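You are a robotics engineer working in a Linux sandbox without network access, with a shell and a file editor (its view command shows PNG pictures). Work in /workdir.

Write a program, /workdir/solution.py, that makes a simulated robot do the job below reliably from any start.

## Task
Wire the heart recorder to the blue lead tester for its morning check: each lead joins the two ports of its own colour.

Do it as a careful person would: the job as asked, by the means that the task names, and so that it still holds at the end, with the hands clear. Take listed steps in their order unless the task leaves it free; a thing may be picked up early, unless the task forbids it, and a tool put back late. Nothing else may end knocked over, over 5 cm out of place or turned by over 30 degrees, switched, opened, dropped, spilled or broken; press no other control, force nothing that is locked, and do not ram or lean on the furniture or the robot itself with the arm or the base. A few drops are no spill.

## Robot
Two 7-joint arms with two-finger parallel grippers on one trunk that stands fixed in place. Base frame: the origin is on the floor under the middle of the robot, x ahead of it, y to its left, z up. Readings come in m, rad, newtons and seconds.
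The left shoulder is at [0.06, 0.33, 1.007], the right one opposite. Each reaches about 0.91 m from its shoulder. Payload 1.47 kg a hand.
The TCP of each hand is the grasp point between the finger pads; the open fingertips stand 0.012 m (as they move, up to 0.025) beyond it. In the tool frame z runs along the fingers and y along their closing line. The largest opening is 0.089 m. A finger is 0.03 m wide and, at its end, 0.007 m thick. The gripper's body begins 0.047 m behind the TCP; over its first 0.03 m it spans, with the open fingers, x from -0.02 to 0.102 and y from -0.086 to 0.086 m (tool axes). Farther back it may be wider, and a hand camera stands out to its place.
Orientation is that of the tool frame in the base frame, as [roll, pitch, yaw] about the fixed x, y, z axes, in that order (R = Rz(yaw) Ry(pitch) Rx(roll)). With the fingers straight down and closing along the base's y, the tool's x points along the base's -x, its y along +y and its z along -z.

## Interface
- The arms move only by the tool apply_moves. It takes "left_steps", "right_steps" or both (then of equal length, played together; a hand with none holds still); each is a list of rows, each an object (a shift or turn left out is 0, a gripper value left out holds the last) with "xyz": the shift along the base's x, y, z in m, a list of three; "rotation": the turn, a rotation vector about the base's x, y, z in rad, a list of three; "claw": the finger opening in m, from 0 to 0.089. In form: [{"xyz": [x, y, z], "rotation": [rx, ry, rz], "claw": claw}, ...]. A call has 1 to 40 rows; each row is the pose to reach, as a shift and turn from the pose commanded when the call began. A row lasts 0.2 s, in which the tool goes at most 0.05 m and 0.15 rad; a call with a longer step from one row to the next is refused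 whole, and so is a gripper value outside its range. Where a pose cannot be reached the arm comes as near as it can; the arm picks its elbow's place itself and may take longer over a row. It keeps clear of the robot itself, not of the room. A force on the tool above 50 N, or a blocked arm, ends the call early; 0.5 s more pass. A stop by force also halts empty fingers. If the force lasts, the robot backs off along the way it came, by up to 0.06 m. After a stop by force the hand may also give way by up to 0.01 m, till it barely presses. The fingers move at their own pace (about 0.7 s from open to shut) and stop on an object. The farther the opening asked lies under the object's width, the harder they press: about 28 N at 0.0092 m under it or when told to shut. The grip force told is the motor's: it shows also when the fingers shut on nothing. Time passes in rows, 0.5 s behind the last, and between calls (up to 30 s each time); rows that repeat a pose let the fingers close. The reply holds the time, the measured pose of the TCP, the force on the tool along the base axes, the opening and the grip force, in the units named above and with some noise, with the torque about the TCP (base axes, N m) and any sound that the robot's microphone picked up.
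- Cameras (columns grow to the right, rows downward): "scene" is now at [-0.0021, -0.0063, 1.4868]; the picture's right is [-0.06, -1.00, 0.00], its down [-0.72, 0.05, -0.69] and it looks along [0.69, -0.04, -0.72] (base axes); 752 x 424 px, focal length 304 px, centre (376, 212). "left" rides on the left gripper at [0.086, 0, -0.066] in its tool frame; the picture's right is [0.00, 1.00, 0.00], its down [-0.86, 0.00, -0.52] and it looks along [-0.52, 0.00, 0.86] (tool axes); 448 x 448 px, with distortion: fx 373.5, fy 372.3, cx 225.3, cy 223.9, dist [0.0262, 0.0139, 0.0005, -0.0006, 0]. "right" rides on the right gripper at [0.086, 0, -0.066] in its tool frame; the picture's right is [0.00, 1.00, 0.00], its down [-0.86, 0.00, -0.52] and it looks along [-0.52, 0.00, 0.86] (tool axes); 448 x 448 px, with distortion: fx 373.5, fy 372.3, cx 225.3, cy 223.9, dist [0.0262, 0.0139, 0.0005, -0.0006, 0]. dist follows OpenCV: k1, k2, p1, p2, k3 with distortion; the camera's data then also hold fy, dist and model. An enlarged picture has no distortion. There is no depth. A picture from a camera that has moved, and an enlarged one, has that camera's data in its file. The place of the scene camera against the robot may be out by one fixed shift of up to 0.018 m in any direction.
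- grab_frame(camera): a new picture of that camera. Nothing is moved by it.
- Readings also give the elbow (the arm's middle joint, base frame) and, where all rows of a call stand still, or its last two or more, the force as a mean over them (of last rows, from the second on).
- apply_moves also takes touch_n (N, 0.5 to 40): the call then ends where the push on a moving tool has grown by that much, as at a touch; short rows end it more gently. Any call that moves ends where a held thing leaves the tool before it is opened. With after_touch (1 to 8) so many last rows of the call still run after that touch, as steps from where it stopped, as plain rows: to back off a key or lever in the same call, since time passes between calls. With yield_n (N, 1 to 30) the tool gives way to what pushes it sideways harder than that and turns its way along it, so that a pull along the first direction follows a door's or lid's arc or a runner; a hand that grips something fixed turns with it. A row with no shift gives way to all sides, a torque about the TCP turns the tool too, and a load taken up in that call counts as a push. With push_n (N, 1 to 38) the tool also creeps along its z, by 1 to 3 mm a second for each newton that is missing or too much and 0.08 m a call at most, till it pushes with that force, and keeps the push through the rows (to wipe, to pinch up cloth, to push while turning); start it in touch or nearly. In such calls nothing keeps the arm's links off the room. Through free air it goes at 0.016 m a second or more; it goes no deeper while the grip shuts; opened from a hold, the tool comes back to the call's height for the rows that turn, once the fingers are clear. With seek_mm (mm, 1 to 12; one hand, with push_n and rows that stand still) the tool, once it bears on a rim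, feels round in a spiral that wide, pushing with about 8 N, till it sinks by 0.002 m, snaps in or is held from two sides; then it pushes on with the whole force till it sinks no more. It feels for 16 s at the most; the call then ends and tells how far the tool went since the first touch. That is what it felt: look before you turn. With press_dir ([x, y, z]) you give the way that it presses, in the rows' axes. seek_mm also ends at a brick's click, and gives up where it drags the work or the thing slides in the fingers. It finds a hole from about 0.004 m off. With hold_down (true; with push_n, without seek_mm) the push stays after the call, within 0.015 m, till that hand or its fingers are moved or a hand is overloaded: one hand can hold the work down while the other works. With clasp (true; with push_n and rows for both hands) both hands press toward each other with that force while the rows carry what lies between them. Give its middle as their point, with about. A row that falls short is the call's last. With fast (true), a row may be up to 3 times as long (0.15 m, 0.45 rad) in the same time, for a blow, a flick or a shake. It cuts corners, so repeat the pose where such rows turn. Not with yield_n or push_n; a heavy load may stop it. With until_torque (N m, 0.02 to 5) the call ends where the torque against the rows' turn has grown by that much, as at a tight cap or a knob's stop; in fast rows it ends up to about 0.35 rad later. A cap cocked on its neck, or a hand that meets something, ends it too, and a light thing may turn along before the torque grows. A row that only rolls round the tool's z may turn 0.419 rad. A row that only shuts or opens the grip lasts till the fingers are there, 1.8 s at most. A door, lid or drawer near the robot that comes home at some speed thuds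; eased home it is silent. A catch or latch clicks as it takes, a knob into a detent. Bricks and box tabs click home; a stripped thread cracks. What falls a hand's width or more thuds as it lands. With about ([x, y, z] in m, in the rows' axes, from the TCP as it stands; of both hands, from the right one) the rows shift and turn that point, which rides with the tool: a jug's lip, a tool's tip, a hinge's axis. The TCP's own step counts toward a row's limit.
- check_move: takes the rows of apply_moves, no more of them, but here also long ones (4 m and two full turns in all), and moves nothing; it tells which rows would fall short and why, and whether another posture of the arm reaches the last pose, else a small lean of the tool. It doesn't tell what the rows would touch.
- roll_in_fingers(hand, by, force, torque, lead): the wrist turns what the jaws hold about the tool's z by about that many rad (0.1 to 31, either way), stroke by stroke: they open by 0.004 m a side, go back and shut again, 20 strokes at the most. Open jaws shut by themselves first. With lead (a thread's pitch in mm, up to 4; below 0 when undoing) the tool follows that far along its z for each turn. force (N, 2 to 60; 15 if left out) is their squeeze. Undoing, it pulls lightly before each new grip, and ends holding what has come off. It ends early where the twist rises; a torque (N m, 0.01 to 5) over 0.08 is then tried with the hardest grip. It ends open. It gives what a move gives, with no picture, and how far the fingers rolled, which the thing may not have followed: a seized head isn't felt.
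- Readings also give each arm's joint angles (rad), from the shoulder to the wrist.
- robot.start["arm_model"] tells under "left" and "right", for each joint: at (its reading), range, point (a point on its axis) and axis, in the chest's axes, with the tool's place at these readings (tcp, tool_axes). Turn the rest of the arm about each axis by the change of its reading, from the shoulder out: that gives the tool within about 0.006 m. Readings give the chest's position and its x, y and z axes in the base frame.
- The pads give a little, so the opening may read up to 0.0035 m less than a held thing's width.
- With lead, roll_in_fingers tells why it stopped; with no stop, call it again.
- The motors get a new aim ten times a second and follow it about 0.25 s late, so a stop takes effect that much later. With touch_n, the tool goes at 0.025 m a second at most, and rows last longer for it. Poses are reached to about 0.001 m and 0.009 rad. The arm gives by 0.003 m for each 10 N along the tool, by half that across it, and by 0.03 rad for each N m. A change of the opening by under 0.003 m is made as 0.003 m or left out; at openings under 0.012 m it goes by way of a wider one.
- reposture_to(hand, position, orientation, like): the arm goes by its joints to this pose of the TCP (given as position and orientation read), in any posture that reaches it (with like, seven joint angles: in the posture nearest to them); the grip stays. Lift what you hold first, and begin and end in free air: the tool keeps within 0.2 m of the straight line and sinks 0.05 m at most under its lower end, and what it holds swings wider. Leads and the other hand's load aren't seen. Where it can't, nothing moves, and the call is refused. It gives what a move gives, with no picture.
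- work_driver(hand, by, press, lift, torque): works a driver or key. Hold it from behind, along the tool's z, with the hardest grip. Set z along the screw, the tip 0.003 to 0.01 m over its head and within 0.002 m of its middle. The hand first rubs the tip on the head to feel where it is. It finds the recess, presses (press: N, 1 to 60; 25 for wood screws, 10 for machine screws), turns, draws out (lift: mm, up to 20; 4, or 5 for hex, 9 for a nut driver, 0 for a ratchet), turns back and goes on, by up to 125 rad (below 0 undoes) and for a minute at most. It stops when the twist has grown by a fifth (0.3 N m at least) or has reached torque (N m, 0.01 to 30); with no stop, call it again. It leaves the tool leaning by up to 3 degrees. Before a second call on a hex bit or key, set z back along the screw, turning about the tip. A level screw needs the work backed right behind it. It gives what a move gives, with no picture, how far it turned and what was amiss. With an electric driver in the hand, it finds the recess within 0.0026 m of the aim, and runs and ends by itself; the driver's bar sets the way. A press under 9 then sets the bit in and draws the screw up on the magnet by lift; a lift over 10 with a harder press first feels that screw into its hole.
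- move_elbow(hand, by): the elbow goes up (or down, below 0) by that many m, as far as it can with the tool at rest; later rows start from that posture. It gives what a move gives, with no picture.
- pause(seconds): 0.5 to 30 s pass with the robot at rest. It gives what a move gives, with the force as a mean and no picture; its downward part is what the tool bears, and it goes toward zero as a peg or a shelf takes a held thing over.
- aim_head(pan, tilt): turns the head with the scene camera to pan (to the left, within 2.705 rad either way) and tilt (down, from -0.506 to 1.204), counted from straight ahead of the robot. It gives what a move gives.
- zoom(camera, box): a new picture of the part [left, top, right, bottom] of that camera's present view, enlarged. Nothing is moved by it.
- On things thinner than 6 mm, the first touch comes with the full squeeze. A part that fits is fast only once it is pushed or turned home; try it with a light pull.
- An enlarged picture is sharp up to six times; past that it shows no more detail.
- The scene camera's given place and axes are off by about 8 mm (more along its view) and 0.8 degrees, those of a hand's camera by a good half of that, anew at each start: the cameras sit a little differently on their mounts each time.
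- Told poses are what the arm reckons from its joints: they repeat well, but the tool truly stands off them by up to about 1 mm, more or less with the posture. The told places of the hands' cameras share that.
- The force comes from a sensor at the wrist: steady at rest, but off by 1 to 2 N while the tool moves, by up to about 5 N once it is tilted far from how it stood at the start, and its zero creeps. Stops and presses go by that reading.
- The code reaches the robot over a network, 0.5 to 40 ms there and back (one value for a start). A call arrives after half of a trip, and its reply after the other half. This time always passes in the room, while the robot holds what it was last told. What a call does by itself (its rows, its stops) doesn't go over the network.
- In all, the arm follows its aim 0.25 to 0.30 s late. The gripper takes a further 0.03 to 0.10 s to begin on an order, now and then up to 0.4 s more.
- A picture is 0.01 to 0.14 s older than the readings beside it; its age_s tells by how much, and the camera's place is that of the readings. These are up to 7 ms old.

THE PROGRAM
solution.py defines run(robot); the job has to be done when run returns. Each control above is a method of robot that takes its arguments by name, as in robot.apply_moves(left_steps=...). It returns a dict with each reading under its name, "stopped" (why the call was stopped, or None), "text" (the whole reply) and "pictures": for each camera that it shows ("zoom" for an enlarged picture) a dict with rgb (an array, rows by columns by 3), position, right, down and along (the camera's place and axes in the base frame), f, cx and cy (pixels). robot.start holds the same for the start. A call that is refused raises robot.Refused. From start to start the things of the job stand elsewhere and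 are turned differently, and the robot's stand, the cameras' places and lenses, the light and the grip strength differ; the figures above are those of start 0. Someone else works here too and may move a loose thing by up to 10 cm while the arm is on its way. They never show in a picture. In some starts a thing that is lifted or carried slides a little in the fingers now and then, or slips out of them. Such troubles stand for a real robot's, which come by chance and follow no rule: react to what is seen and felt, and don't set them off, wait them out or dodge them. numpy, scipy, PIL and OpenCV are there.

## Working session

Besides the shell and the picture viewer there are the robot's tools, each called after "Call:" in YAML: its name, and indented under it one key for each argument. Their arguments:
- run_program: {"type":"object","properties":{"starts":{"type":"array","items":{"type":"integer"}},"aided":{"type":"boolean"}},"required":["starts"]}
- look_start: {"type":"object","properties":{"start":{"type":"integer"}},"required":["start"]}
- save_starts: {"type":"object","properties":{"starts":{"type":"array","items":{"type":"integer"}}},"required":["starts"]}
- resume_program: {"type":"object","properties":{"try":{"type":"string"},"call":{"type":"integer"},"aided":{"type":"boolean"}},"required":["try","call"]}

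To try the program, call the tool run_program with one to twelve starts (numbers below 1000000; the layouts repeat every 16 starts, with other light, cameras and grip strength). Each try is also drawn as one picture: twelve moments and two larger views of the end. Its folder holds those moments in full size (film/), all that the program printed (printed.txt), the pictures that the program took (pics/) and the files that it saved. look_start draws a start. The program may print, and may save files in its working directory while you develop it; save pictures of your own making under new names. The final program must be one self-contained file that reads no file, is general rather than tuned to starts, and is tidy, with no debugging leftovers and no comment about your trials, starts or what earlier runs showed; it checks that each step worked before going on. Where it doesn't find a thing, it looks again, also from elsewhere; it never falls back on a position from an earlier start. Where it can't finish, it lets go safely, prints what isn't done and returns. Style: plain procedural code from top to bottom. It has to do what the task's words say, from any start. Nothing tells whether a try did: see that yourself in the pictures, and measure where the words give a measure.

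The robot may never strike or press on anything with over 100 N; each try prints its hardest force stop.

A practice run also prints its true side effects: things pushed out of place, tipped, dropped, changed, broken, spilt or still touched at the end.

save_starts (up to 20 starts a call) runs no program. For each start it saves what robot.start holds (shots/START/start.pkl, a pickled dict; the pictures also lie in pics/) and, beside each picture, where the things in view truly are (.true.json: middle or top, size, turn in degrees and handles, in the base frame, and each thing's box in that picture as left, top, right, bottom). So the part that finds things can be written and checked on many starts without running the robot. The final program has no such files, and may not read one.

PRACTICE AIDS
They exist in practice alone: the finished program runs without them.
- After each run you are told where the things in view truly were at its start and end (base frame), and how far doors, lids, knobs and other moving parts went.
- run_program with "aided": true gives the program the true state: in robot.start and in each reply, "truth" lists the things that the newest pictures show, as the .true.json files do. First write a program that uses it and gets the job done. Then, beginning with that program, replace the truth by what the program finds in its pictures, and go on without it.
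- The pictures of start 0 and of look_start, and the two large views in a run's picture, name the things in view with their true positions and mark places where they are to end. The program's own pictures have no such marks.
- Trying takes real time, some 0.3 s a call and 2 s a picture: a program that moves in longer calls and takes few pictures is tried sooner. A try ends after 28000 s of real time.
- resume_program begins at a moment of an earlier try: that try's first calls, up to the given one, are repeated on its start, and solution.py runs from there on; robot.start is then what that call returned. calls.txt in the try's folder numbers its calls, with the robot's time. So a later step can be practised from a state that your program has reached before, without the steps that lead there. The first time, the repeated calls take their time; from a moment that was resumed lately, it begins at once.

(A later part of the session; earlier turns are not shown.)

```bash
cd /workdir; ls; wc -l src/*; cat build.sh; cat src/10_head* src/20_motion*
```

```text
__pycache__
build.sh
dev
pics
runs
shots
solution.py
src
src_v1
src_v2
src_v3
start0
   81 src/10_head.py
  241 src/20_motion.py
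   79 src/30_camera.py
  124 src/40_panels.py
  185 src/50_plugs.py
  212 src/60_grasp.py
  172 src/70_insert.py
  135 src/80_run.py
 1229 total
#!/bin/sh
cd /workdir; if [ "$1" = final ]; then cat src/*.py > solution.py; else cat src/*.py dev/tail.py > solution.py; fi
python3 -m py_compile solution.py && wc -l solution.py
"""Wire the heart recorder to the lead tester: each lead joins the two ports of its own colour.

The right hand does the work. It leans back so that its camera looks straight down on the plug
that it holds. Lengths are in m, forces in N and angles in rad; `job` is a dict with the robot,
its last reply and what has been found so far.
"""
import itertools

import cv2
import numpy as np
from scipy.ndimage import median_filter
from scipy.optimize import least_squares
from scipy.spatial.transform import Rotation

UP = np.array([0.0, 0.0, 1.0])
COLOURS = ("red", "green", "black", "white")
# What tells each colour from its surroundings, as weights on the logarithms of red, green and blue.
TINTS = np.array([[2.5, -2.5, 0], [-2.5, 2.5, 0], [-1.2, -1.2, -1.2], [1.2, 1.2, 1.2]], np.float32).T

# The bench and the two devices. The bench's height is only where the search begins; it is measured.
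USUAL_BENCH = 0.74
RECORDER_SIZE = np.array([0.24, 0.21, 0.085])
TESTER_SIZE = np.array([0.14, 0.186, 0.085])
PORT_HEIGHT = 0.042
PORT_PITCH = 0.042
DISC_RADIUS = 0.013

# A plug, measured along its axis from the middle of its body.
PLUG_RADIUS = 0.006
PLUG_WIDTHS = (0.0110, 0.0137)
PIN_TIP = 0.028
# Patches that its colour fills and leaves bare from above: rear, front, right and left edge in mm.
PLUG_FILLS = ((-14, 14, 2, 6), (-14, 14, -6, -2), (9, 14, -5, 5), (-14, -9, -5, 5), (-30, -14, -2, 2))
PLUG_LEAVES = ((-14, 14, 6, 10), (-14, 14, -10, -6), (14, 20, 2.5, 7), (14, 20, -7, -2.5),
               (-22, -14, 4, 8), (-22, -14, -8, -4), (29, 35, -3, 3))

# The cable: a lead's longest span, the span that leaves it slack, and the patches for a stretch of it.
CABLE_RADIUS = 0.002
LEAD_LENGTH = 0.45
SLACK_SPAN = 0.33
CABLE_FILLS = ((-14, 0, -1.2, 1.2), (0, 14, -1.2, 1.2))
CABLE_LEAVES = ((-14, 14, 3.5, 6.5), (-14, 14, -6.5, -3.5))

# A push that doesn't shove the tester along, and the twist under which a tight pin still goes in with it.
PUSH = 11.5
TWIST = np.radians(18)
# A pull on a lead that shows it is tight, well under what would drag a device.
TAUT = 5

# The hand. It leans farther back only to reach a cable close to a device.
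LEAN = np.radians(40)
LOW_LEAN = np.radians(60)
WIDE_OPEN = 0.089
EMPTY_GAP = 0.001
WRIST_BACK = 0.28
# How far the arm may pass its right bound for a moment, still well short of the wall.
OVERSHOOT = 0.045
# Heights of the TCP over the bench that clear the devices, going straight and swinging, and its height over a grasp.
SAFE_HEIGHT = 0.13
SWING_HEIGHT = 0.19
HOVER = 0.105
# Turns of the hand against what it takes: those that hold a plug squarely, and all of them.
SQUARE_TWISTS = np.radians(np.arange(-24, 25, 8))
TWISTS = np.radians(np.arange(-40, 41, 8))
# The fingers' lowest corner in tool axes, how far that is below the TCP, and how far a held plug's middle is ahead of each.
FINGER_CORNER = np.array([-0.015, 0, 0.0249])
FINGER_DROP = 0.0287
PINCH_BACK = 0.0066
BODY_AHEAD = 0.011
FINGERTIP = np.array([0.0150, 0, 0.0239])
# The force that grows on a blocked hand for each m that it is told to go: ahead, to the left and up.
STIFFNESS = np.array([[2400, 400, -800], [200, 1100, -100], [-700, -200, 1400]])
# Its cross-sections: place along the tool's z, lowest x and half of the width with shut fingers.
HAND_SECTIONS = np.array([(-0.125, -0.057, 0.053), (-0.086, -0.057, 0.053), (-0.080, -0.020, 0.053), (-0.043, -0.020, 0.053),
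                          (-0.035, -0.016, 0.031), (-0.021, -0.016, 0.018), (0.014, -0.016, 0.014), (0.025, -0.016, 0.007)])


# Where the hand looks down from, counted from the bench between the two rows of ports.
NEAR_STATIONS = ((-0.21, 0.17, 0.25), (-0.21, -0.02, 0.25), (-0.21, -0.21, 0.25))
FAR_STATIONS = ((-0.27, 0.08, 0.22), (-0.27, -0.12, 0.22), (-0.15, 0.30, 0.25), (-0.12, 0.08, 0.22), (-0.12, -0.12, 0.22),
                (-0.15, -0.28, 0.25))

# ---------------------------------------------------------------- moving the arm

def level_axes(heading):
    """Columns: ahead along the heading, to its left, up."""
    return Rotation.from_euler("z", heading).as_matrix()


def leaning(heading, lean=LEAN):
    """Tool axes with the fingers pointing down and ahead, and the camera above their tips."""
    sin, cos = np.sin(lean), np.cos(lean)
    return level_axes(heading) @ np.array([[cos, 0, sin], [0, -1, 0], [sin, 0, -cos]])


def tool_pose(job):
    reply = job["reply"]
    return np.array(reply["right_position"]), Rotation.from_euler("xyz", reply["right_orientation"]).as_matrix()


def hand_heading(job):
    tool = tool_pose(job)[1]
    return np.arctan2(tool[1, 0], tool[0, 0])


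def felt_force(job):
    return np.array(job["reply"].get("right_mean force", job["reply"]["right_force"]))


def hand_points(opening):
    """Points all through the lower part of the hand, in tool axes."""
    z = np.linspace(HAND_SECTIONS[0, 0], HAND_SECTIONS[-1, 0], 26)[:, None, None]
    lowest, half_width = (np.interp(z, HAND_SECTIONS[:, 0], HAND_SECTIONS[:, column]) for column in (1, 2))
    x = np.linspace(0, 1, 5)[:, None] * (0.016 - lowest) + lowest
    y = np.linspace(-1, 1, 13) * (half_width + opening / 2)
    return np.stack(np.broadcast_arrays(x, y, z), -1).reshape(-1, 3)


def joint_angles(job):
    return np.array(job["reply"]["right_joint angles"])


def arm_places(job, joints):
    """TCP, tool axes and elbow at these joint angles, and how far the elbow and its housing stay from their right bound."""
    model = job["robot"].start["arm_model"]["right"]
    turns = Rotation.from_rotvec(np.array(model["axis"]) * (joints - model["at"])[:, None]).as_matrix()
    axes, origin = np.array(job["reply"]["chest axes"]).T, np.array(job["reply"]["chest position"])
    for number, (point, turn) in enumerate(zip(np.array(model["point"]), turns)):
        if number == 3:
            elbow = origin + axes @ point
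            room = elbow[1] - max(0.06, 0.125 * axes[1] @ model["axis"][3]) - job["right bound"]
        origin = origin + axes @ (point - turn @ point)
        axes = axes @ turn
    return origin + axes @ model["tcp"], axes @ np.array(model["tool_axes"]).T, elbow, room


def pose_error(job, joints, position, axes):
    tcp, tool, _, _ = arm_places(job, joints)
    return np.r_[position - tcp, Rotation.from_matrix(axes @ tool.T).as_rotvec()]


def wrist_room(job, position, axes):
    return (position - WRIST_BACK * axes[:, 2])[1] - 0.06 - job["right bound"]


def best_posture(job, position, axes):
    """Joint angles for a pose, with the elbow tucked in and the forearm untwisted; None if out of reach.

    The second joint keeps its sign, so that the elbow never swings out on the way between two such postures.
    """
    def misfit(joints):
        tcp, tool, elbow, room = arm_places(job, joints)
        return np.r_[1000 * (tcp - position), 300 * Rotation.from_matrix(tool @ axes.T).as_rotvec(),
                     60 * min(0, room), 60 * max(0, elbow[1] + 0.16),
                     2 * (joints[1] * np.sin(joints[2]) + 0.2), 1.5 * joints[4], 10 * max(0, abs(joints[6]) - 2.7)]

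    if wrist_room(job, position, axes) < 0:
        return None
    low, high = np.array(job["robot"].start["arm_model"]["right"]["range"]).T
    bearing = np.arctan2(position[1] + 0.33, position[0] - 0.06)
    twist = (bearing - np.arctan2(axes[1, 0], axes[0, 0]) + np.pi) % (2 * np.pi) - np.pi
    low[1], low[4], high[4] = 0.1, -1.3, 1.3
    seed = np.clip([bearing + 0.8, 0.5, -0.8, 2.0, 0, 0.3, twist], low + 0.05, high - 0.05)
    fit = least_squares(misfit, seed, bounds=(low + 0.02, high - 0.02), xtol=1e-4, ftol=1e-4, max_nfev=80)
    return fit.x if np.linalg.norm(fit.fun[:6]) < 1 and fit.cost < 6 and arm_places(job, fit.x)[3] > -OVERSHOOT else None


def follow(job, joints, position, axes):
    """Joint angles after a straight move to a pose, which turns the joints as little as it can.

    None if the arm would near the wall or a joint would whirl.
    """
    least = min(-OVERSHOOT, arm_places(job, joints)[3] - 0.002)
    for remaining in range(12, 0, -1):
        error = pose_error(job, joints, position, axes)
        slopes = np.array([error - pose_error(job, joints + change, position, axes) for change in 1e-4 * np.eye(7)]).T / 1e-4
        turns = np.linalg.pinv(slopes) @ error / remaining
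        joints = joints + turns
        if arm_places(job, joints)[3] < least or np.abs(turns).max() > 0.3:
            return None
    return joints if wrist_room(job, position, axes) > -OVERSHOOT else None


def off_wall(job, position, axes):
    """This place, or one a little to its left, that a straight move takes the hand to with the arm clear of the wall; or None."""
    places = (position + [0, left, 0] for left in (0, 0.04, 0.08, 0.12))
    return next((place for place in places if follow(job, joint_angles(job), place, axes) is not None), None)


def in_reach(job, position, heading, lean=LEAN):
    return best_posture(job, position, leaning(heading, lean)) is not None


def can_sink_to(job, position, heading, lean=LEAN):
    """Whether the hand can hover over a leaning pose and sink to it."""
    axes = leaning(heading, lean)
    joints = best_posture(job, position + HOVER * UP, axes)
    return joints is not None and in_reach(job, position, heading, lean) and follow(job, joints, position, axes) is not None


def play(job, rows, **options):
    """Move the right hand through these rows, listening for a snap. Tells if nothing stopped it."""
    job["reply"] = job["robot"].apply_moves(right_steps=rows, **options)
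    job["snapped"] |= "snap" in job["reply"]["text"]
    return not job["reply"]["stopped"]


def nudge(job, shift, turn=(0, 0, 0), step=0.03, rest=0, claw=None, **options):
    """Shift and turn the tool along a straight line, in rows no longer than `step`."""
    count = int(np.clip(np.ceil(max(np.linalg.norm(shift) / step, np.linalg.norm(turn) / 0.12)), 1, 40 - rest))
    rows = []
    for part in np.minimum(np.arange(1, count + rest + 1) / count, 1):
        rows.append({"xyz": (part * np.array(shift)).tolist(), "rotation": (part * np.array(turn)).tolist()})
        if claw is not None:
            rows[-1]["claw"] = min(float(claw), WIDE_OPEN)
    return play(job, rows, **options)


def glide(job, position, axes, **options):
    """Go straight to a nearby pose. Tells if nothing stopped the hand."""
    here, tool = tool_pose(job)
    return nudge(job, position - here, Rotation.from_matrix(axes @ tool.T).as_rotvec(), **options)


def set_claw(job, opening):
    nudge(job, (0, 0, 0), claw=opening)


def swing(job, position, axes, joints):
    """Go to a pose in free air by the joints. Tells if it went."""
    try:
        job["reply"] = job["robot"].reposture_to(
            hand="right", position=position.tolist(), like=joints.tolist(),
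            orientation=Rotation.from_matrix(axes).as_euler("xyz").tolist())
    except job["robot"].Refused:
        return False
    return not job["reply"]["stopped"]


def swing_way(job, joints):
    """The places of the arm along a swing to these joint angles."""
    return [arm_places(job, angles) for angles in np.linspace(joint_angles(job), joints, 9)]


def tuck_elbow(job, position, axes):
    """Bring the arm back to its best posture, in swings so small that the hand hardly leaves its pose."""
    best = best_posture(job, position, axes)
    for _ in range(6):
        if best is None or np.abs(best - joint_angles(job)).max() < 0.15:
            return
        for part in (1, 0.5, 0.25):
            joints = follow(job, joint_angles(job) + part * (best - joint_angles(job)), position, axes)
            if joints is not None and all(np.linalg.norm(tcp - position) < 0.025 and room > -OVERSHOOT - 0.01
                                          for tcp, _, _, room in swing_way(job, joints)):
                break
        else:
            return
        if not swing(job, position, axes, joints):
            return


def waypoints(job, position, heading, length, lean=LEAN):
    """Evenly spaced leaning poses from here to there, the last of them included."""
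    here, start = tool_pose(job)[0], hand_heading(job)
    count = int(np.ceil(max(np.linalg.norm(position - here), 0.2 * abs(heading - start), 0.001) / length))
    return [(here + part * (position - here), leaning(start + part * (heading - start), lean))
            for part in np.arange(1, count + 1) / count]


def haul(job, position, heading):
    """Go to a leaning pose slowly, giving way at once if a lead pulls tight or snags. Tells if it got there."""
    slack = felt_force(job)
    for _ in range(12):
        before, (goal, axes), *rest = tool_pose(job)[0], *waypoints(job, position, heading, 0.1)
        place = off_wall(job, goal, axes)
        if place is None:
            return False
        if not glide(job, place, axes, touch_n=TAUT) or np.linalg.norm(felt_force(job) - slack) > TAUT + 2:
            back = before - tool_pose(job)[0]
            nudge(job, back * min(1, 0.02 / (np.linalg.norm(back) + 1e-6)), touch_n=TAUT)
            return False
        tuck_elbow(job, place, axes)
        if not rest and np.allclose(place, position):
            return True
    return False


def hop(job, position, axes):
    """Swing the free hand to a pose. Where it would sag down to the devices, swing higher up and come straight down. Tells if it went."""
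    joints = best_posture(job, position, axes)
    if joints is None:
        return False
    if min((tcp + hand_points(WIDE_OPEN) @ tool.T)[:, 2].min() for tcp, tool, _, _ in swing_way(job, joints)) > job["bench"] + 0.095:
        return swing(job, position, axes, joints)
    here, high = tool_pose(job)[0], np.r_[position[:2], max(position[2], job["bench"] + SWING_HEIGHT)]
    joints = follow(job, joints, high, axes)
    return (joints is not None and haul(job, np.r_[here[:2], max(here[2], job["bench"] + SWING_HEIGHT)], hand_heading(job))
            and swing(job, high, axes, joints) and glide(job, position, axes, touch_n=4))


def travel(job, position, heading, lean=LEAN):
    """Go to a leaning pose with a free hand, in hops that keep near the straight line. Tells if it got there."""
    went = in_reach(job, position, heading, lean)
    for pose in waypoints(job, position, heading, 0.2, lean) if went else []:
        went = hop(job, *pose)
        if not went and job["reply"]["stopped"]:
            break
    return went


def ready_arms(job):
    """Park the left arm. Turn the right shoulder over into its working posture, far from the wall on the right."""
    shift = np.array([0.33, 0.38, 1.12]) - job["reply"]["left_position"]
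    count = int(np.linalg.norm(shift) / 0.04) + 1
    job["reply"] = job["robot"].apply_moves(
        left_steps=[{"xyz": (shift * row / count).tolist()} for row in range(1, count + 1)])
    pose = np.array([0.50, 0.08, 1.02]), leaning(0)
    joints = best_posture(job, *pose)
    if joint_angles(job)[1] < 0:
        swing(job, *pose, np.r_[joints[0] - np.pi, -joints[1], joints[2] + np.pi, joints[3:]])
    swing(job, *pose, joints)
```

```bash
cd /workdir; cat src/30* src/40* src/50*
```

```text
# ---------------------------------------------------------------- the hand's camera

def view_from(picture):
    """A picture as logarithms of its colours, with its camera's data."""
    return {"log": np.log(picture["rgb"].astype(np.float32) + 6), "position": np.array(picture["position"]),
            "axes": np.array([picture["right"], picture["down"], picture["along"]]).T,
            "focal": np.array([picture["f"], picture.get("fy", picture["f"])]),
            "centre": np.array([picture["cx"], picture["cy"]]) - 0.5, "dist": picture.get("dist", np.zeros(5))}


def take_view(job, box=None):
    if box is None:
        return view_from(job["robot"].grab_frame(camera="right")["pictures"]["right"])
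    return view_from(job["robot"].zoom(camera="right", box=box)["pictures"]["zoom"])


def project(mount, view, points):
    """Pixels of points. `mount` is how the camera sits off its told place: a shift and a turn in its axes."""
    turn = Rotation.from_rotvec(mount[3:]).as_matrix()
    local = (points - view["position"] - view["axes"] @ mount[:3]) @ (view["axes"] @ turn)
    x, y = np.moveaxis(local[..., :2] / np.maximum(local[..., 2:], 1e-3), -1, 0)
    k1, k2, p1, p2, _ = view["dist"]
    square = np.minimum(x * x + y * y, 2)
    gain = 1 + square * (k1 + k2 * square) + 2 * (p1 * y + p2 * x)
    return np.stack([x * gain + p2 * square, y * gain + p1 * square], -1) * view["focal"] + view["centre"]


def colours_at(job, view, points):
    """Log colours seen at a 2-D array of points; NaN outside the picture."""
    pixels = project(job["mount"], view, points).astype(np.float32)
    return cv2.remap(view["log"], pixels, None, cv2.INTER_LINEAR, borderValue=(np.nan,) * 3)


def grid(origin, first, second):
    """The points origin + first[i] + second[j]."""
    return origin + first[:, None] + second[None, :]


def steps(direction, reach, step):
    """Evenly spaced shifts along a direction, to either side of zero."""
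    count = round(reach / step)
    return np.outer(np.arange(-count, count + 1) * step, direction)


def outline_scores(job, view, centres, outline, margin):
    """For each place of a grid and each colour, up to 1: how well a patch of that colour has this outline.

    The outline is a list of points from its centre, each with the direction out of the patch.
    """
    total = np.zeros(centres.shape[:2] + (len(COLOURS),), np.float32)
    for point, outward in outline:
        inner, outer = (colours_at(job, view, centres + point + way * margin * outward) for way in (-1, 1))
        total += np.tanh(np.nan_to_num(inner - outer) @ TINTS)
    return total / len(outline)


def fit_outline(job, view, centre, plane, reach, outline, colour):
    """Slide an outline in a plane onto a patch of that colour. Gives its centre and its score."""
    for reach, step, margin in ((reach, 0.001, 0.0018), (0.002, 0.00025, 0.001)):
        centres = grid(centre, steps(plane[0], reach, step), steps(plane[1], reach, step))
        scores = outline_scores(job, view, centres, outline, margin)[..., COLOURS.index(colour)]
        if scores.max() < 0.05:
            return centre, 0
        near = np.linalg.norm(centres - centres.reshape(-1, 3)[scores.argmax()], axis=-1) < 2 * margin
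        weights = np.maximum(scores - 0.85 * scores.max(), 0) * near
        centre = np.tensordot(weights, centres, 2) / weights.sum()
    return centre, scores.max()


def fingertip_sighting(job, view):
    """Where the tips of the shut fingers are, and the pixel at which they show."""
    position, tool = tool_pose(job)
    right, down, _ = view["axes"].T
    outline = [(side * 0.0065 * right + back * down, side * right) for side in (-1, 1) for back in (0.002, 0.003, 0.004)]
    outline += [(side * across * right, -down) for side in (-1, 1) for across in (0.003, 0.004, 0.005)]
    seen, _ = fit_outline(job, view, position + tool @ FINGERTIP, (right, down), 0.016, outline, "black")
    return view, position + tool @ FINGERTIP, project(job["mount"], view, seen)


# ---------------------------------------------------------------- finding the ports

def disc_outline(heading, count):
    angles = (np.arange(count) + 0.5) * 2 * np.pi / count
    spokes = [level_axes(heading) @ [0, np.cos(angle), np.sin(angle)] for angle in angles]
    return [(DISC_RADIUS * spoke, spoke) for spoke in spokes]


def port_place(panel, colour):
    return panel["middle"] + level_axes(panel["heading"])[:, 1] * (1.5 - panel["order"].index(colour)) * PORT_PITCH


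def outward(job, panel):
    """The way from the other device to this one: 1 to the left, -1 to the right."""
    return 1 if panel is job["panels"][0] else -1


def search_panels(job, views, middle, reach, headings, orders):
    """Rows of four discs, in one of these orders of colours, around a place: the best first."""
    found = []
    for heading in headings:
        ahead, left, _ = level_axes(heading).T
        centres = grid(middle, steps(ahead, reach[0], 0.0015), steps(-left, reach[1] + 1.5 * PORT_PITCH, PORT_PITCH / 14))
        scores = np.max([outline_scores(job, view, centres, disc_outline(heading, 8), 0.003) for view in views], axis=0)
        width = scores.shape[1] - 3 * 14
        for order in orders:
            rows = np.mean([scores[:, 14 * slot:14 * slot + width, COLOURS.index(colour)]
                            for slot, colour in enumerate(order)], axis=0)
            for _ in range(2):
                i, j = np.unravel_index(rows.argmax(), rows.shape)
                found.append({"score": rows[i, j], "middle": centres[i, j + 21], "heading": heading, "order": order})
                rows[:, max(0, j - 50):j + 50] = -1
    return sorted(found, key=lambda panel: -panel["score"])


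def disc_sightings(job, view, panel):
    """The pixel of each of the panel's discs that shows clearly, by its colour."""
    plane = (UP, level_axes(panel["heading"])[:, 1])
    outline = disc_outline(panel["heading"], 32)
    fits = {colour: fit_outline(job, view, port_place(panel, colour), plane, 0.009, outline, colour) for colour in COLOURS}
    return {colour: project(job["mount"], view, centre) for colour, (centre, score) in fits.items() if score > 0.3}


def moved_panel(panel, change):
    return dict(panel, middle=panel["middle"] + [change[0], change[1], 0], heading=panel["heading"] + change[2])


def calibrate(job, views, fingertips):
    """Fit the camera's mount, the ports' height and both panels to all that the views show."""
    discs = [(view, number, colour, pixel) for view in views for number, panel in enumerate(job["panels"])
             for colour, pixel in disc_sightings(job, view, panel).items()]

    def misfit(unknown):
        mount, rise = unknown[:6], unknown[6] * UP
        panels = [moved_panel(panel, change) for panel, change in zip(job["panels"], unknown[7:].reshape(-1, 3))]
        errors = [project(mount, view, port_place(panels[number], colour) + rise) - pixel
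                  for view, number, colour, pixel in discs]
        errors += [3 * (project(mount, view, place) - pixel) for view, place, pixel in fingertips]
        return np.concatenate(errors + [mount[:3] / 0.004, mount[3:] / 0.008])

    unknown = least_squares(misfit, np.r_[job["mount"], np.zeros(7)], loss="soft_l1", x_scale=0.001).x
    job["mount"] = unknown[:6]
    job["bench"] += unknown[6]
    for panel, change in zip(job["panels"], unknown[7:].reshape(-1, 3)):
        panel.update(moved_panel(panel, change))
        panel["middle"][2] += unknown[6]


def refit_panel(job, views, panel, colour=None):
    """Follow a small shift of the panel, minding one port above all. Tells the colours of the discs seen."""
    discs = [(view, name, pixel) for view in views for name, pixel in disc_sightings(job, view, panel).items()]

    def misfit(change):
        errors = [(project(job["mount"], view, port_place(moved_panel(panel, change), name)) - pixel)
                  * (5 if name == colour else 0.5) for view, name, pixel in discs]
        return np.concatenate(errors + [change / [0.02, 0.02, 0.02]])

    panel.update(moved_panel(panel, least_squares(misfit, np.zeros(3), loss="soft_l1", x_scale=0.001).x))
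    return [name for _, name, _ in discs]


def track_panel(job, views, panel):
    """Search around the panel's last place, and follow it if it has been moved. Tells if it had."""
    headings = panel["heading"] + np.radians(np.arange(-20, 21, 5))
    best = search_panels(job, views, panel["middle"], (0.11, 0.11), headings, [panel["order"]])[0]
    same = search_panels(job, views, panel["middle"], (0.003, 0.003), [panel["heading"]], [panel["order"]])[0]
    if best["score"] < max(0.45, same["score"] + 0.12):
        return False
    panel.update(best)
    refit_panel(job, views, panel)
    return True


def find_panels(job):
    """Look over the bench for both rows of ports, look at each from near and calibrate. Tells if both were found."""
    headings, orders = np.radians(np.arange(-32, 33, 4)), list(itertools.permutations(COLOURS))
    views, panels, fingertips = [], [], []
    for stations in (((0.51, 0.01), (0.51, -0.13), (0.51, -0.27)), ((0.58, -0.27), (0.58, -0.06), (0.58, 0.15)),
                     ((0.44, 0.15), (0.44, -0.06), (0.44, -0.27))):
        views += [take_view(job) for x, y in stations if travel(job, np.array([x, y, job["bench"] + 0.25]), 0)]
        if views:
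            found = search_panels(job, views, np.array([0.72, -0.1, job["bench"] + PORT_HEIGHT]), (0.15, 0.4), headings, orders)
            panels = [found[0], next(panel for panel in found if abs(panel["middle"][1] - found[0]["middle"][1]) > 0.16)]
            if panels[1]["score"] > 0.55:
                break
    else:
        return False
    job["panels"] = sorted(panels, key=lambda panel: -panel["middle"][1])
    job["right bound"] = min(job["right bound"], job["panels"][1]["middle"][1] - 1.5 * PORT_PITCH - 0.13)
    set_claw(job, 0)
    blueness = []
    for panel in job["panels"]:
        axes = level_axes(panel["heading"])
        travel(job, panel["middle"] + axes @ [-0.14, 0, 0.10], panel["heading"])
        views.append(take_view(job))
        fingertips.append(fingertip_sighting(job, views[-1]))
        panel.update(search_panels(job, views[-1:], panel["middle"], (0.11, 0.11), headings, orders)[0], plugged={})
        rim = colours_at(job, views[-1], grid(panel["middle"] + 0.040 * UP, steps(UP, 0.003, 0.001), steps(axes[:, 1], 0.08, 0.002)))
        blueness.append(np.nanmedian(rim[..., 2] - rim[..., 0]))
    for panel, blue in zip(job["panels"], blueness):
        panel["name"], panel["size"] = ("tester", TESTER_SIZE) if blue == max(blueness) else ("recorder", RECORDER_SIZE)
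    calibrate(job, views, fingertips)
    return all(panel["score"] > 0.55 for panel in job["panels"])

# ---------------------------------------------------------------- finding the plugs

def obstacles(job):
    """The devices and the plugs in their ports, each as an origin, level axes and a box in them."""
    boxes = []
    for panel in job["panels"]:
        axes = level_axes(panel["heading"])
        low = np.array([0, -panel["size"][1] / 2, -PORT_HEIGHT])
        boxes.append((panel["middle"], axes, low, low + panel["size"]))
        for colour in panel["plugged"]:
            boxes.append((port_place(panel, colour), axes, np.array([-0.05, -0.007, -0.007]), np.array([0, 0.007, 0.007])))
    return boxes


def lead_shares(colours, bare, step):
    """How much of each lead's colour a map shows, against the bench's own colour at the bare places around."""
    weights = np.where(bare, 1, 1e-4).astype(np.float32)[..., None].repeat(3, -1)
    around = cv2.GaussianBlur(colours * weights, None, 0.012 / step) / cv2.GaussianBlur(weights, None, 0.012 / step)
    coarse = cv2.resize(np.where(bare[..., None], colours, around), None, fx=step / 0.003, fy=step / 0.003, interpolation=cv2.INTER_AREA)
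    ground = cv2.resize(cv2.medianBlur((coarse * 45).astype(np.uint8), 17) / np.float32(45), bare.shape[::-1])
    red, green, blue = np.moveaxis(colours - ground, -1, 0)
    plain = np.clip(1.4 - 3 * np.abs(red - green), 0, 1)
    shares = [(red - green - 0.1) / 0.5, (green - red - 0.1) / 0.5,
              plain * np.minimum((-blue - 0.03) / 0.12, (0.8 * blue - red - 0.15) / 0.2),
              plain * np.minimum((blue + 0.08) / 0.12, (1.1 * blue - red - 0.02) / 0.15)]
    return np.clip(np.stack(shares, -1), 0, 1).astype(np.float32)


def bench_map(job, view, middle, reach, step):
    """The bench from above, at the height of a lying plug: how much of each lead's colour it shows where."""
    origin = np.r_[middle[:2], job["bench"] + PLUG_RADIUS]
    points = grid(origin, steps([1, 0, 0], reach[0], step), steps([0, 1, 0], reach[1], step))
    colours = colours_at(job, view, points)
    pixels = project(job["mount"], view, points)
    behind_fingers = (pixels[..., 1] > 280) & (np.abs(pixels[..., 0] - view["centre"][0]) > 120)
    hidden = (behind_fingers | np.isnan(colours[..., 0])).astype(np.uint8)
    for place, axes, low, high in obstacles(job):
        corners = place + np.array(list(itertools.product(*zip(low, high)))) @ axes.T
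        outline = cv2.convexHull(project(job["mount"], view, corners).astype(np.int32))
        shape = cv2.fillConvexPoly(np.zeros(view["log"].shape[:2], np.uint8), outline, 1)
        hidden |= cv2.remap(shape, pixels.astype(np.float32), None, cv2.INTER_NEAREST)
    seen = hidden == 0
    seen[[0, -1]] = seen[:, [0, -1]] = False
    shares = lead_shares(np.nan_to_num(colours), seen, step)
    covered = cv2.dilate(shares[..., :3].max(-1), np.ones((round(0.007 / step),) * 2)) > 0.5
    shares = lead_shares(np.nan_to_num(colours), seen & ~covered, step) * seen[..., None]
    return {"view": view, "points": points, "step": step, "seen": seen, "shares": shares,
            "clutter": np.where(seen[..., None], shares, np.float32(0.2))}


def clutter_at(bench, points, own=None):
    """How much of any lead's colour but its own lies at a 2-D array of points; what wasn't seen counts a little."""
    cells = ((points - bench["points"][0, 0])[..., 1::-1] / bench["step"]).astype(np.float32)
    shares = cv2.remap(bench["clutter"], cells, None, cv2.INTER_LINEAR, borderValue=(0.2,) * len(COLOURS))
    return shares[..., [colour != own for colour in COLOURS]].max(-1)


def patch_masks(patches, heading, step):
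    """A mask for each of these patches about a point of a map, turned to a heading."""
    ahead, left, _ = level_axes(heading).T
    points = grid(0, steps([1, 0, 0], 0.036, step), steps([0, 1, 0], 0.036, step))
    along, across = points @ ahead, points @ left
    rear, front, right, left = np.array(patches).T[..., None, None] / 1000
    depth = np.minimum.reduce([along - rear, front - along, across - right, left - across])
    inside = np.clip(depth / step + 0.5, 0, 1).astype(np.float32)
    return inside / inside.sum((1, 2), keepdims=True)


def find_shapes(bench, colours, fills, leaves, count):
    """Things on a map of the bench that fill some patches and leave others bare: colour, middle, heading and a score up to 1."""
    headings = np.radians(np.arange(-180, 180, 5))
    parts = [(patch_masks(fills, heading, bench["step"]), patch_masks(leaves, heading, bench["step"])) for heading in headings]
    found = []
    for colour in colours:
        share = bench["shares"][..., COLOURS.index(colour)]
        fits = np.array([cv2.filter2D(share, -1, filled.mean(0) - bare.mean(0)) for filled, bare in parts])
        for _ in range(count):
            turn, i, j = np.unravel_index(fits.argmax(), fits.shape)
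            if fits.max() < 0.15:
                break
            distance = np.linalg.norm(bench["points"] - bench["points"][i, j], axis=-1)
            turns = (turn + np.arange(-3, 4)) % len(headings)
            weights = np.maximum(fits[turns][:, distance < 0.004] / fits.max() - 0.8, 0)
            weights /= weights.sum()
            patch = cv2.getRectSubPix(share, parts[0][0].shape[1:], (float(j), float(i)))
            filled, bare = (np.tensordot(masks, patch, 2) for masks in parts[turn])
            found.append({"colour": colour, "middle": weights.sum(0) @ bench["points"][distance < 0.004],
                          "heading": headings[turn] + weights.sum(1) @ np.radians(np.arange(-15, 16, 5)),
                          "score": (filled.min() - bare.max()) / (0.3 + 0.7 * filled.max()), "bench": bench})
            if not bench["seen"][distance < 0.019].all():
                found[-1]["score"] /= 2
            fits[:, distance < 0.02] = 0
    return [thing for thing in found if thing["score"] > 0.1]


def find_plugs(bench, colours):
    """The plugs on a map of the bench, each with the middle of its body and the heading of its pin."""
    return [dict(plug, radius=PLUG_RADIUS) for plug in find_shapes(bench, colours, PLUG_FILLS, PLUG_LEAVES, 6)]


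def find_stretches(job, benches, colour):
    """The clear, straight stretches of a lead's cable on these maps, placed as they lie, lower than a plug."""
    stretches = []
    for bench in benches:
        for stretch in find_shapes(bench, [colour], CABLE_FILLS, CABLE_LEAVES, 20):
            sight = stretch["middle"] - bench["view"]["position"]
            middle = stretch["middle"] + sight * (CABLE_RADIUS - PLUG_RADIUS) / sight[2]
            if stretch["score"] > 0.45 and middle[0] > job["edge"] + 0.008:
                stretches.append(dict(stretch, middle=middle, radius=CABLE_RADIUS))
    return stretches


def sits_in_port(job, views, panel, colour):
    """Whether the views show the plug of this colour standing out of its port."""
    ahead, left, _ = level_axes(panel["heading"]).T
    outline = [(side * PLUG_RADIUS * left - back * ahead, side * left) for side in (-1, 1) for back in (0.012, 0.017, 0.022, 0.027)]
    centres = grid(port_place(panel, colour), steps(ahead, 0.004, 0.002), steps(left, 0.006, 0.001))
    return max(outline_scores(job, view, centres, outline, 0.002)[..., COLOURS.index(colour)].max() for view in views) > 0.55


def front_edge(job, benches):
    """How far ahead the bench begins: the first change of colour that runs right across, coming from the devices."""
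    points = grid(np.r_[between_panels(job)[:2] - [0.2, 0], job["bench"]], steps([-1, 0, 0], 0.1, 0.002), steps([0, 1, 0], 0.2, 0.004))
    rows = np.ma.median(np.ma.masked_invalid(np.hstack([colours_at(job, bench["view"], points) for bench in benches])), axis=1)
    rows = median_filter(rows.filled(0), (15, 1), mode="nearest")[rows.count(axis=1) > 0]
    changes = np.linalg.norm(rows[5:] - rows[:-5], axis=1)
    return points[4 + np.argmax(changes > 0.45 * changes.max()), 0, 0]


def between_panels(job):
    return np.mean([panel["middle"] for panel in job["panels"]], axis=0)


def survey(job, stations):
    """Look down on the bench in front of the devices, from each station. Follows the devices and gives a map for each picture."""
    set_claw(job, WIDE_OPEN)
    middle = np.r_[between_panels(job)[:2], job["bench"]]
    places = sorted((middle + station for station in stations), key=lambda place: np.linalg.norm(place - tool_pose(job)[0]))
    views = [take_view(job) for place in places if travel(job, place, 0)]
    for panel in job["panels"] if views else []:
        track_panel(job, views, panel)
    return [bench_map(job, view, view["position"] + [0.08, 0, 0], (0.16, 0.24), 0.0015) for view in views]


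def open_panels(job, colour):
    return [panel for panel in job["panels"] if colour not in panel["plugged"]]


def panel_for(job, plug):
    """The device that this end of the lead points to, of those that still lack its colour."""
    pointed_at = plug["middle"][1] + 0.15 * np.sin(plug["heading"])
    return min(open_panels(job, plug["colour"]), key=lambda panel: abs(port_place(panel, plug["colour"])[1] - pointed_at))


def lead_root(job, colour):
    """The port that holds this lead, or else the place between the devices."""
    return next((port_place(panel, colour) for panel in job["panels"] if colour in panel["plugged"]), between_panels(job))


def loose_plugs(job, benches):
    """The likeliest plugs on these maps, no more of a colour than it has open ports."""
    colours = [colour for colour in COLOURS if open_panels(job, colour)]
    plugs = []
    for plug in sorted((plug for bench in benches for plug in find_plugs(bench, colours)), key=lambda plug: -plug["score"]):
        alike = [other for other in plugs if other["colour"] == plug["colour"]]
        if (plug["score"] > 0.2 and len(alike) < len(open_panels(job, plug["colour"]))
                and np.linalg.norm(plug["middle"] - lead_root(job, plug["colour"])) < LEAD_LENGTH
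                and all(np.linalg.norm(other["middle"] - plug["middle"]) > 0.025 for other in alike)):
            plugs.append(plug)
    return plugs


def look_closely(job, plug):
    """Find a plug again from just above it, trying several sides against glare. None if it isn't there."""
    heading = np.clip(plug["heading"], -np.pi / 2, np.pi / 2)
    best = {"score": 0.25}
    for shift in ((-0.035, 0, 0.125), (0.02, 0, 0.125), (-0.035, 0.06, 0.135), (-0.035, -0.06, 0.135)):
        if not travel(job, plug["middle"] + level_axes(heading) @ shift, heading):
            continue
        bench = bench_map(job, take_view(job), plug["middle"], (0.09, 0.09), 0.001)
        best = max([best] + find_plugs(bench, [plug["colour"]]), key=lambda found: found["score"])
        if best["score"] > 0.45:
            break
    return best if "middle" in best else None
```

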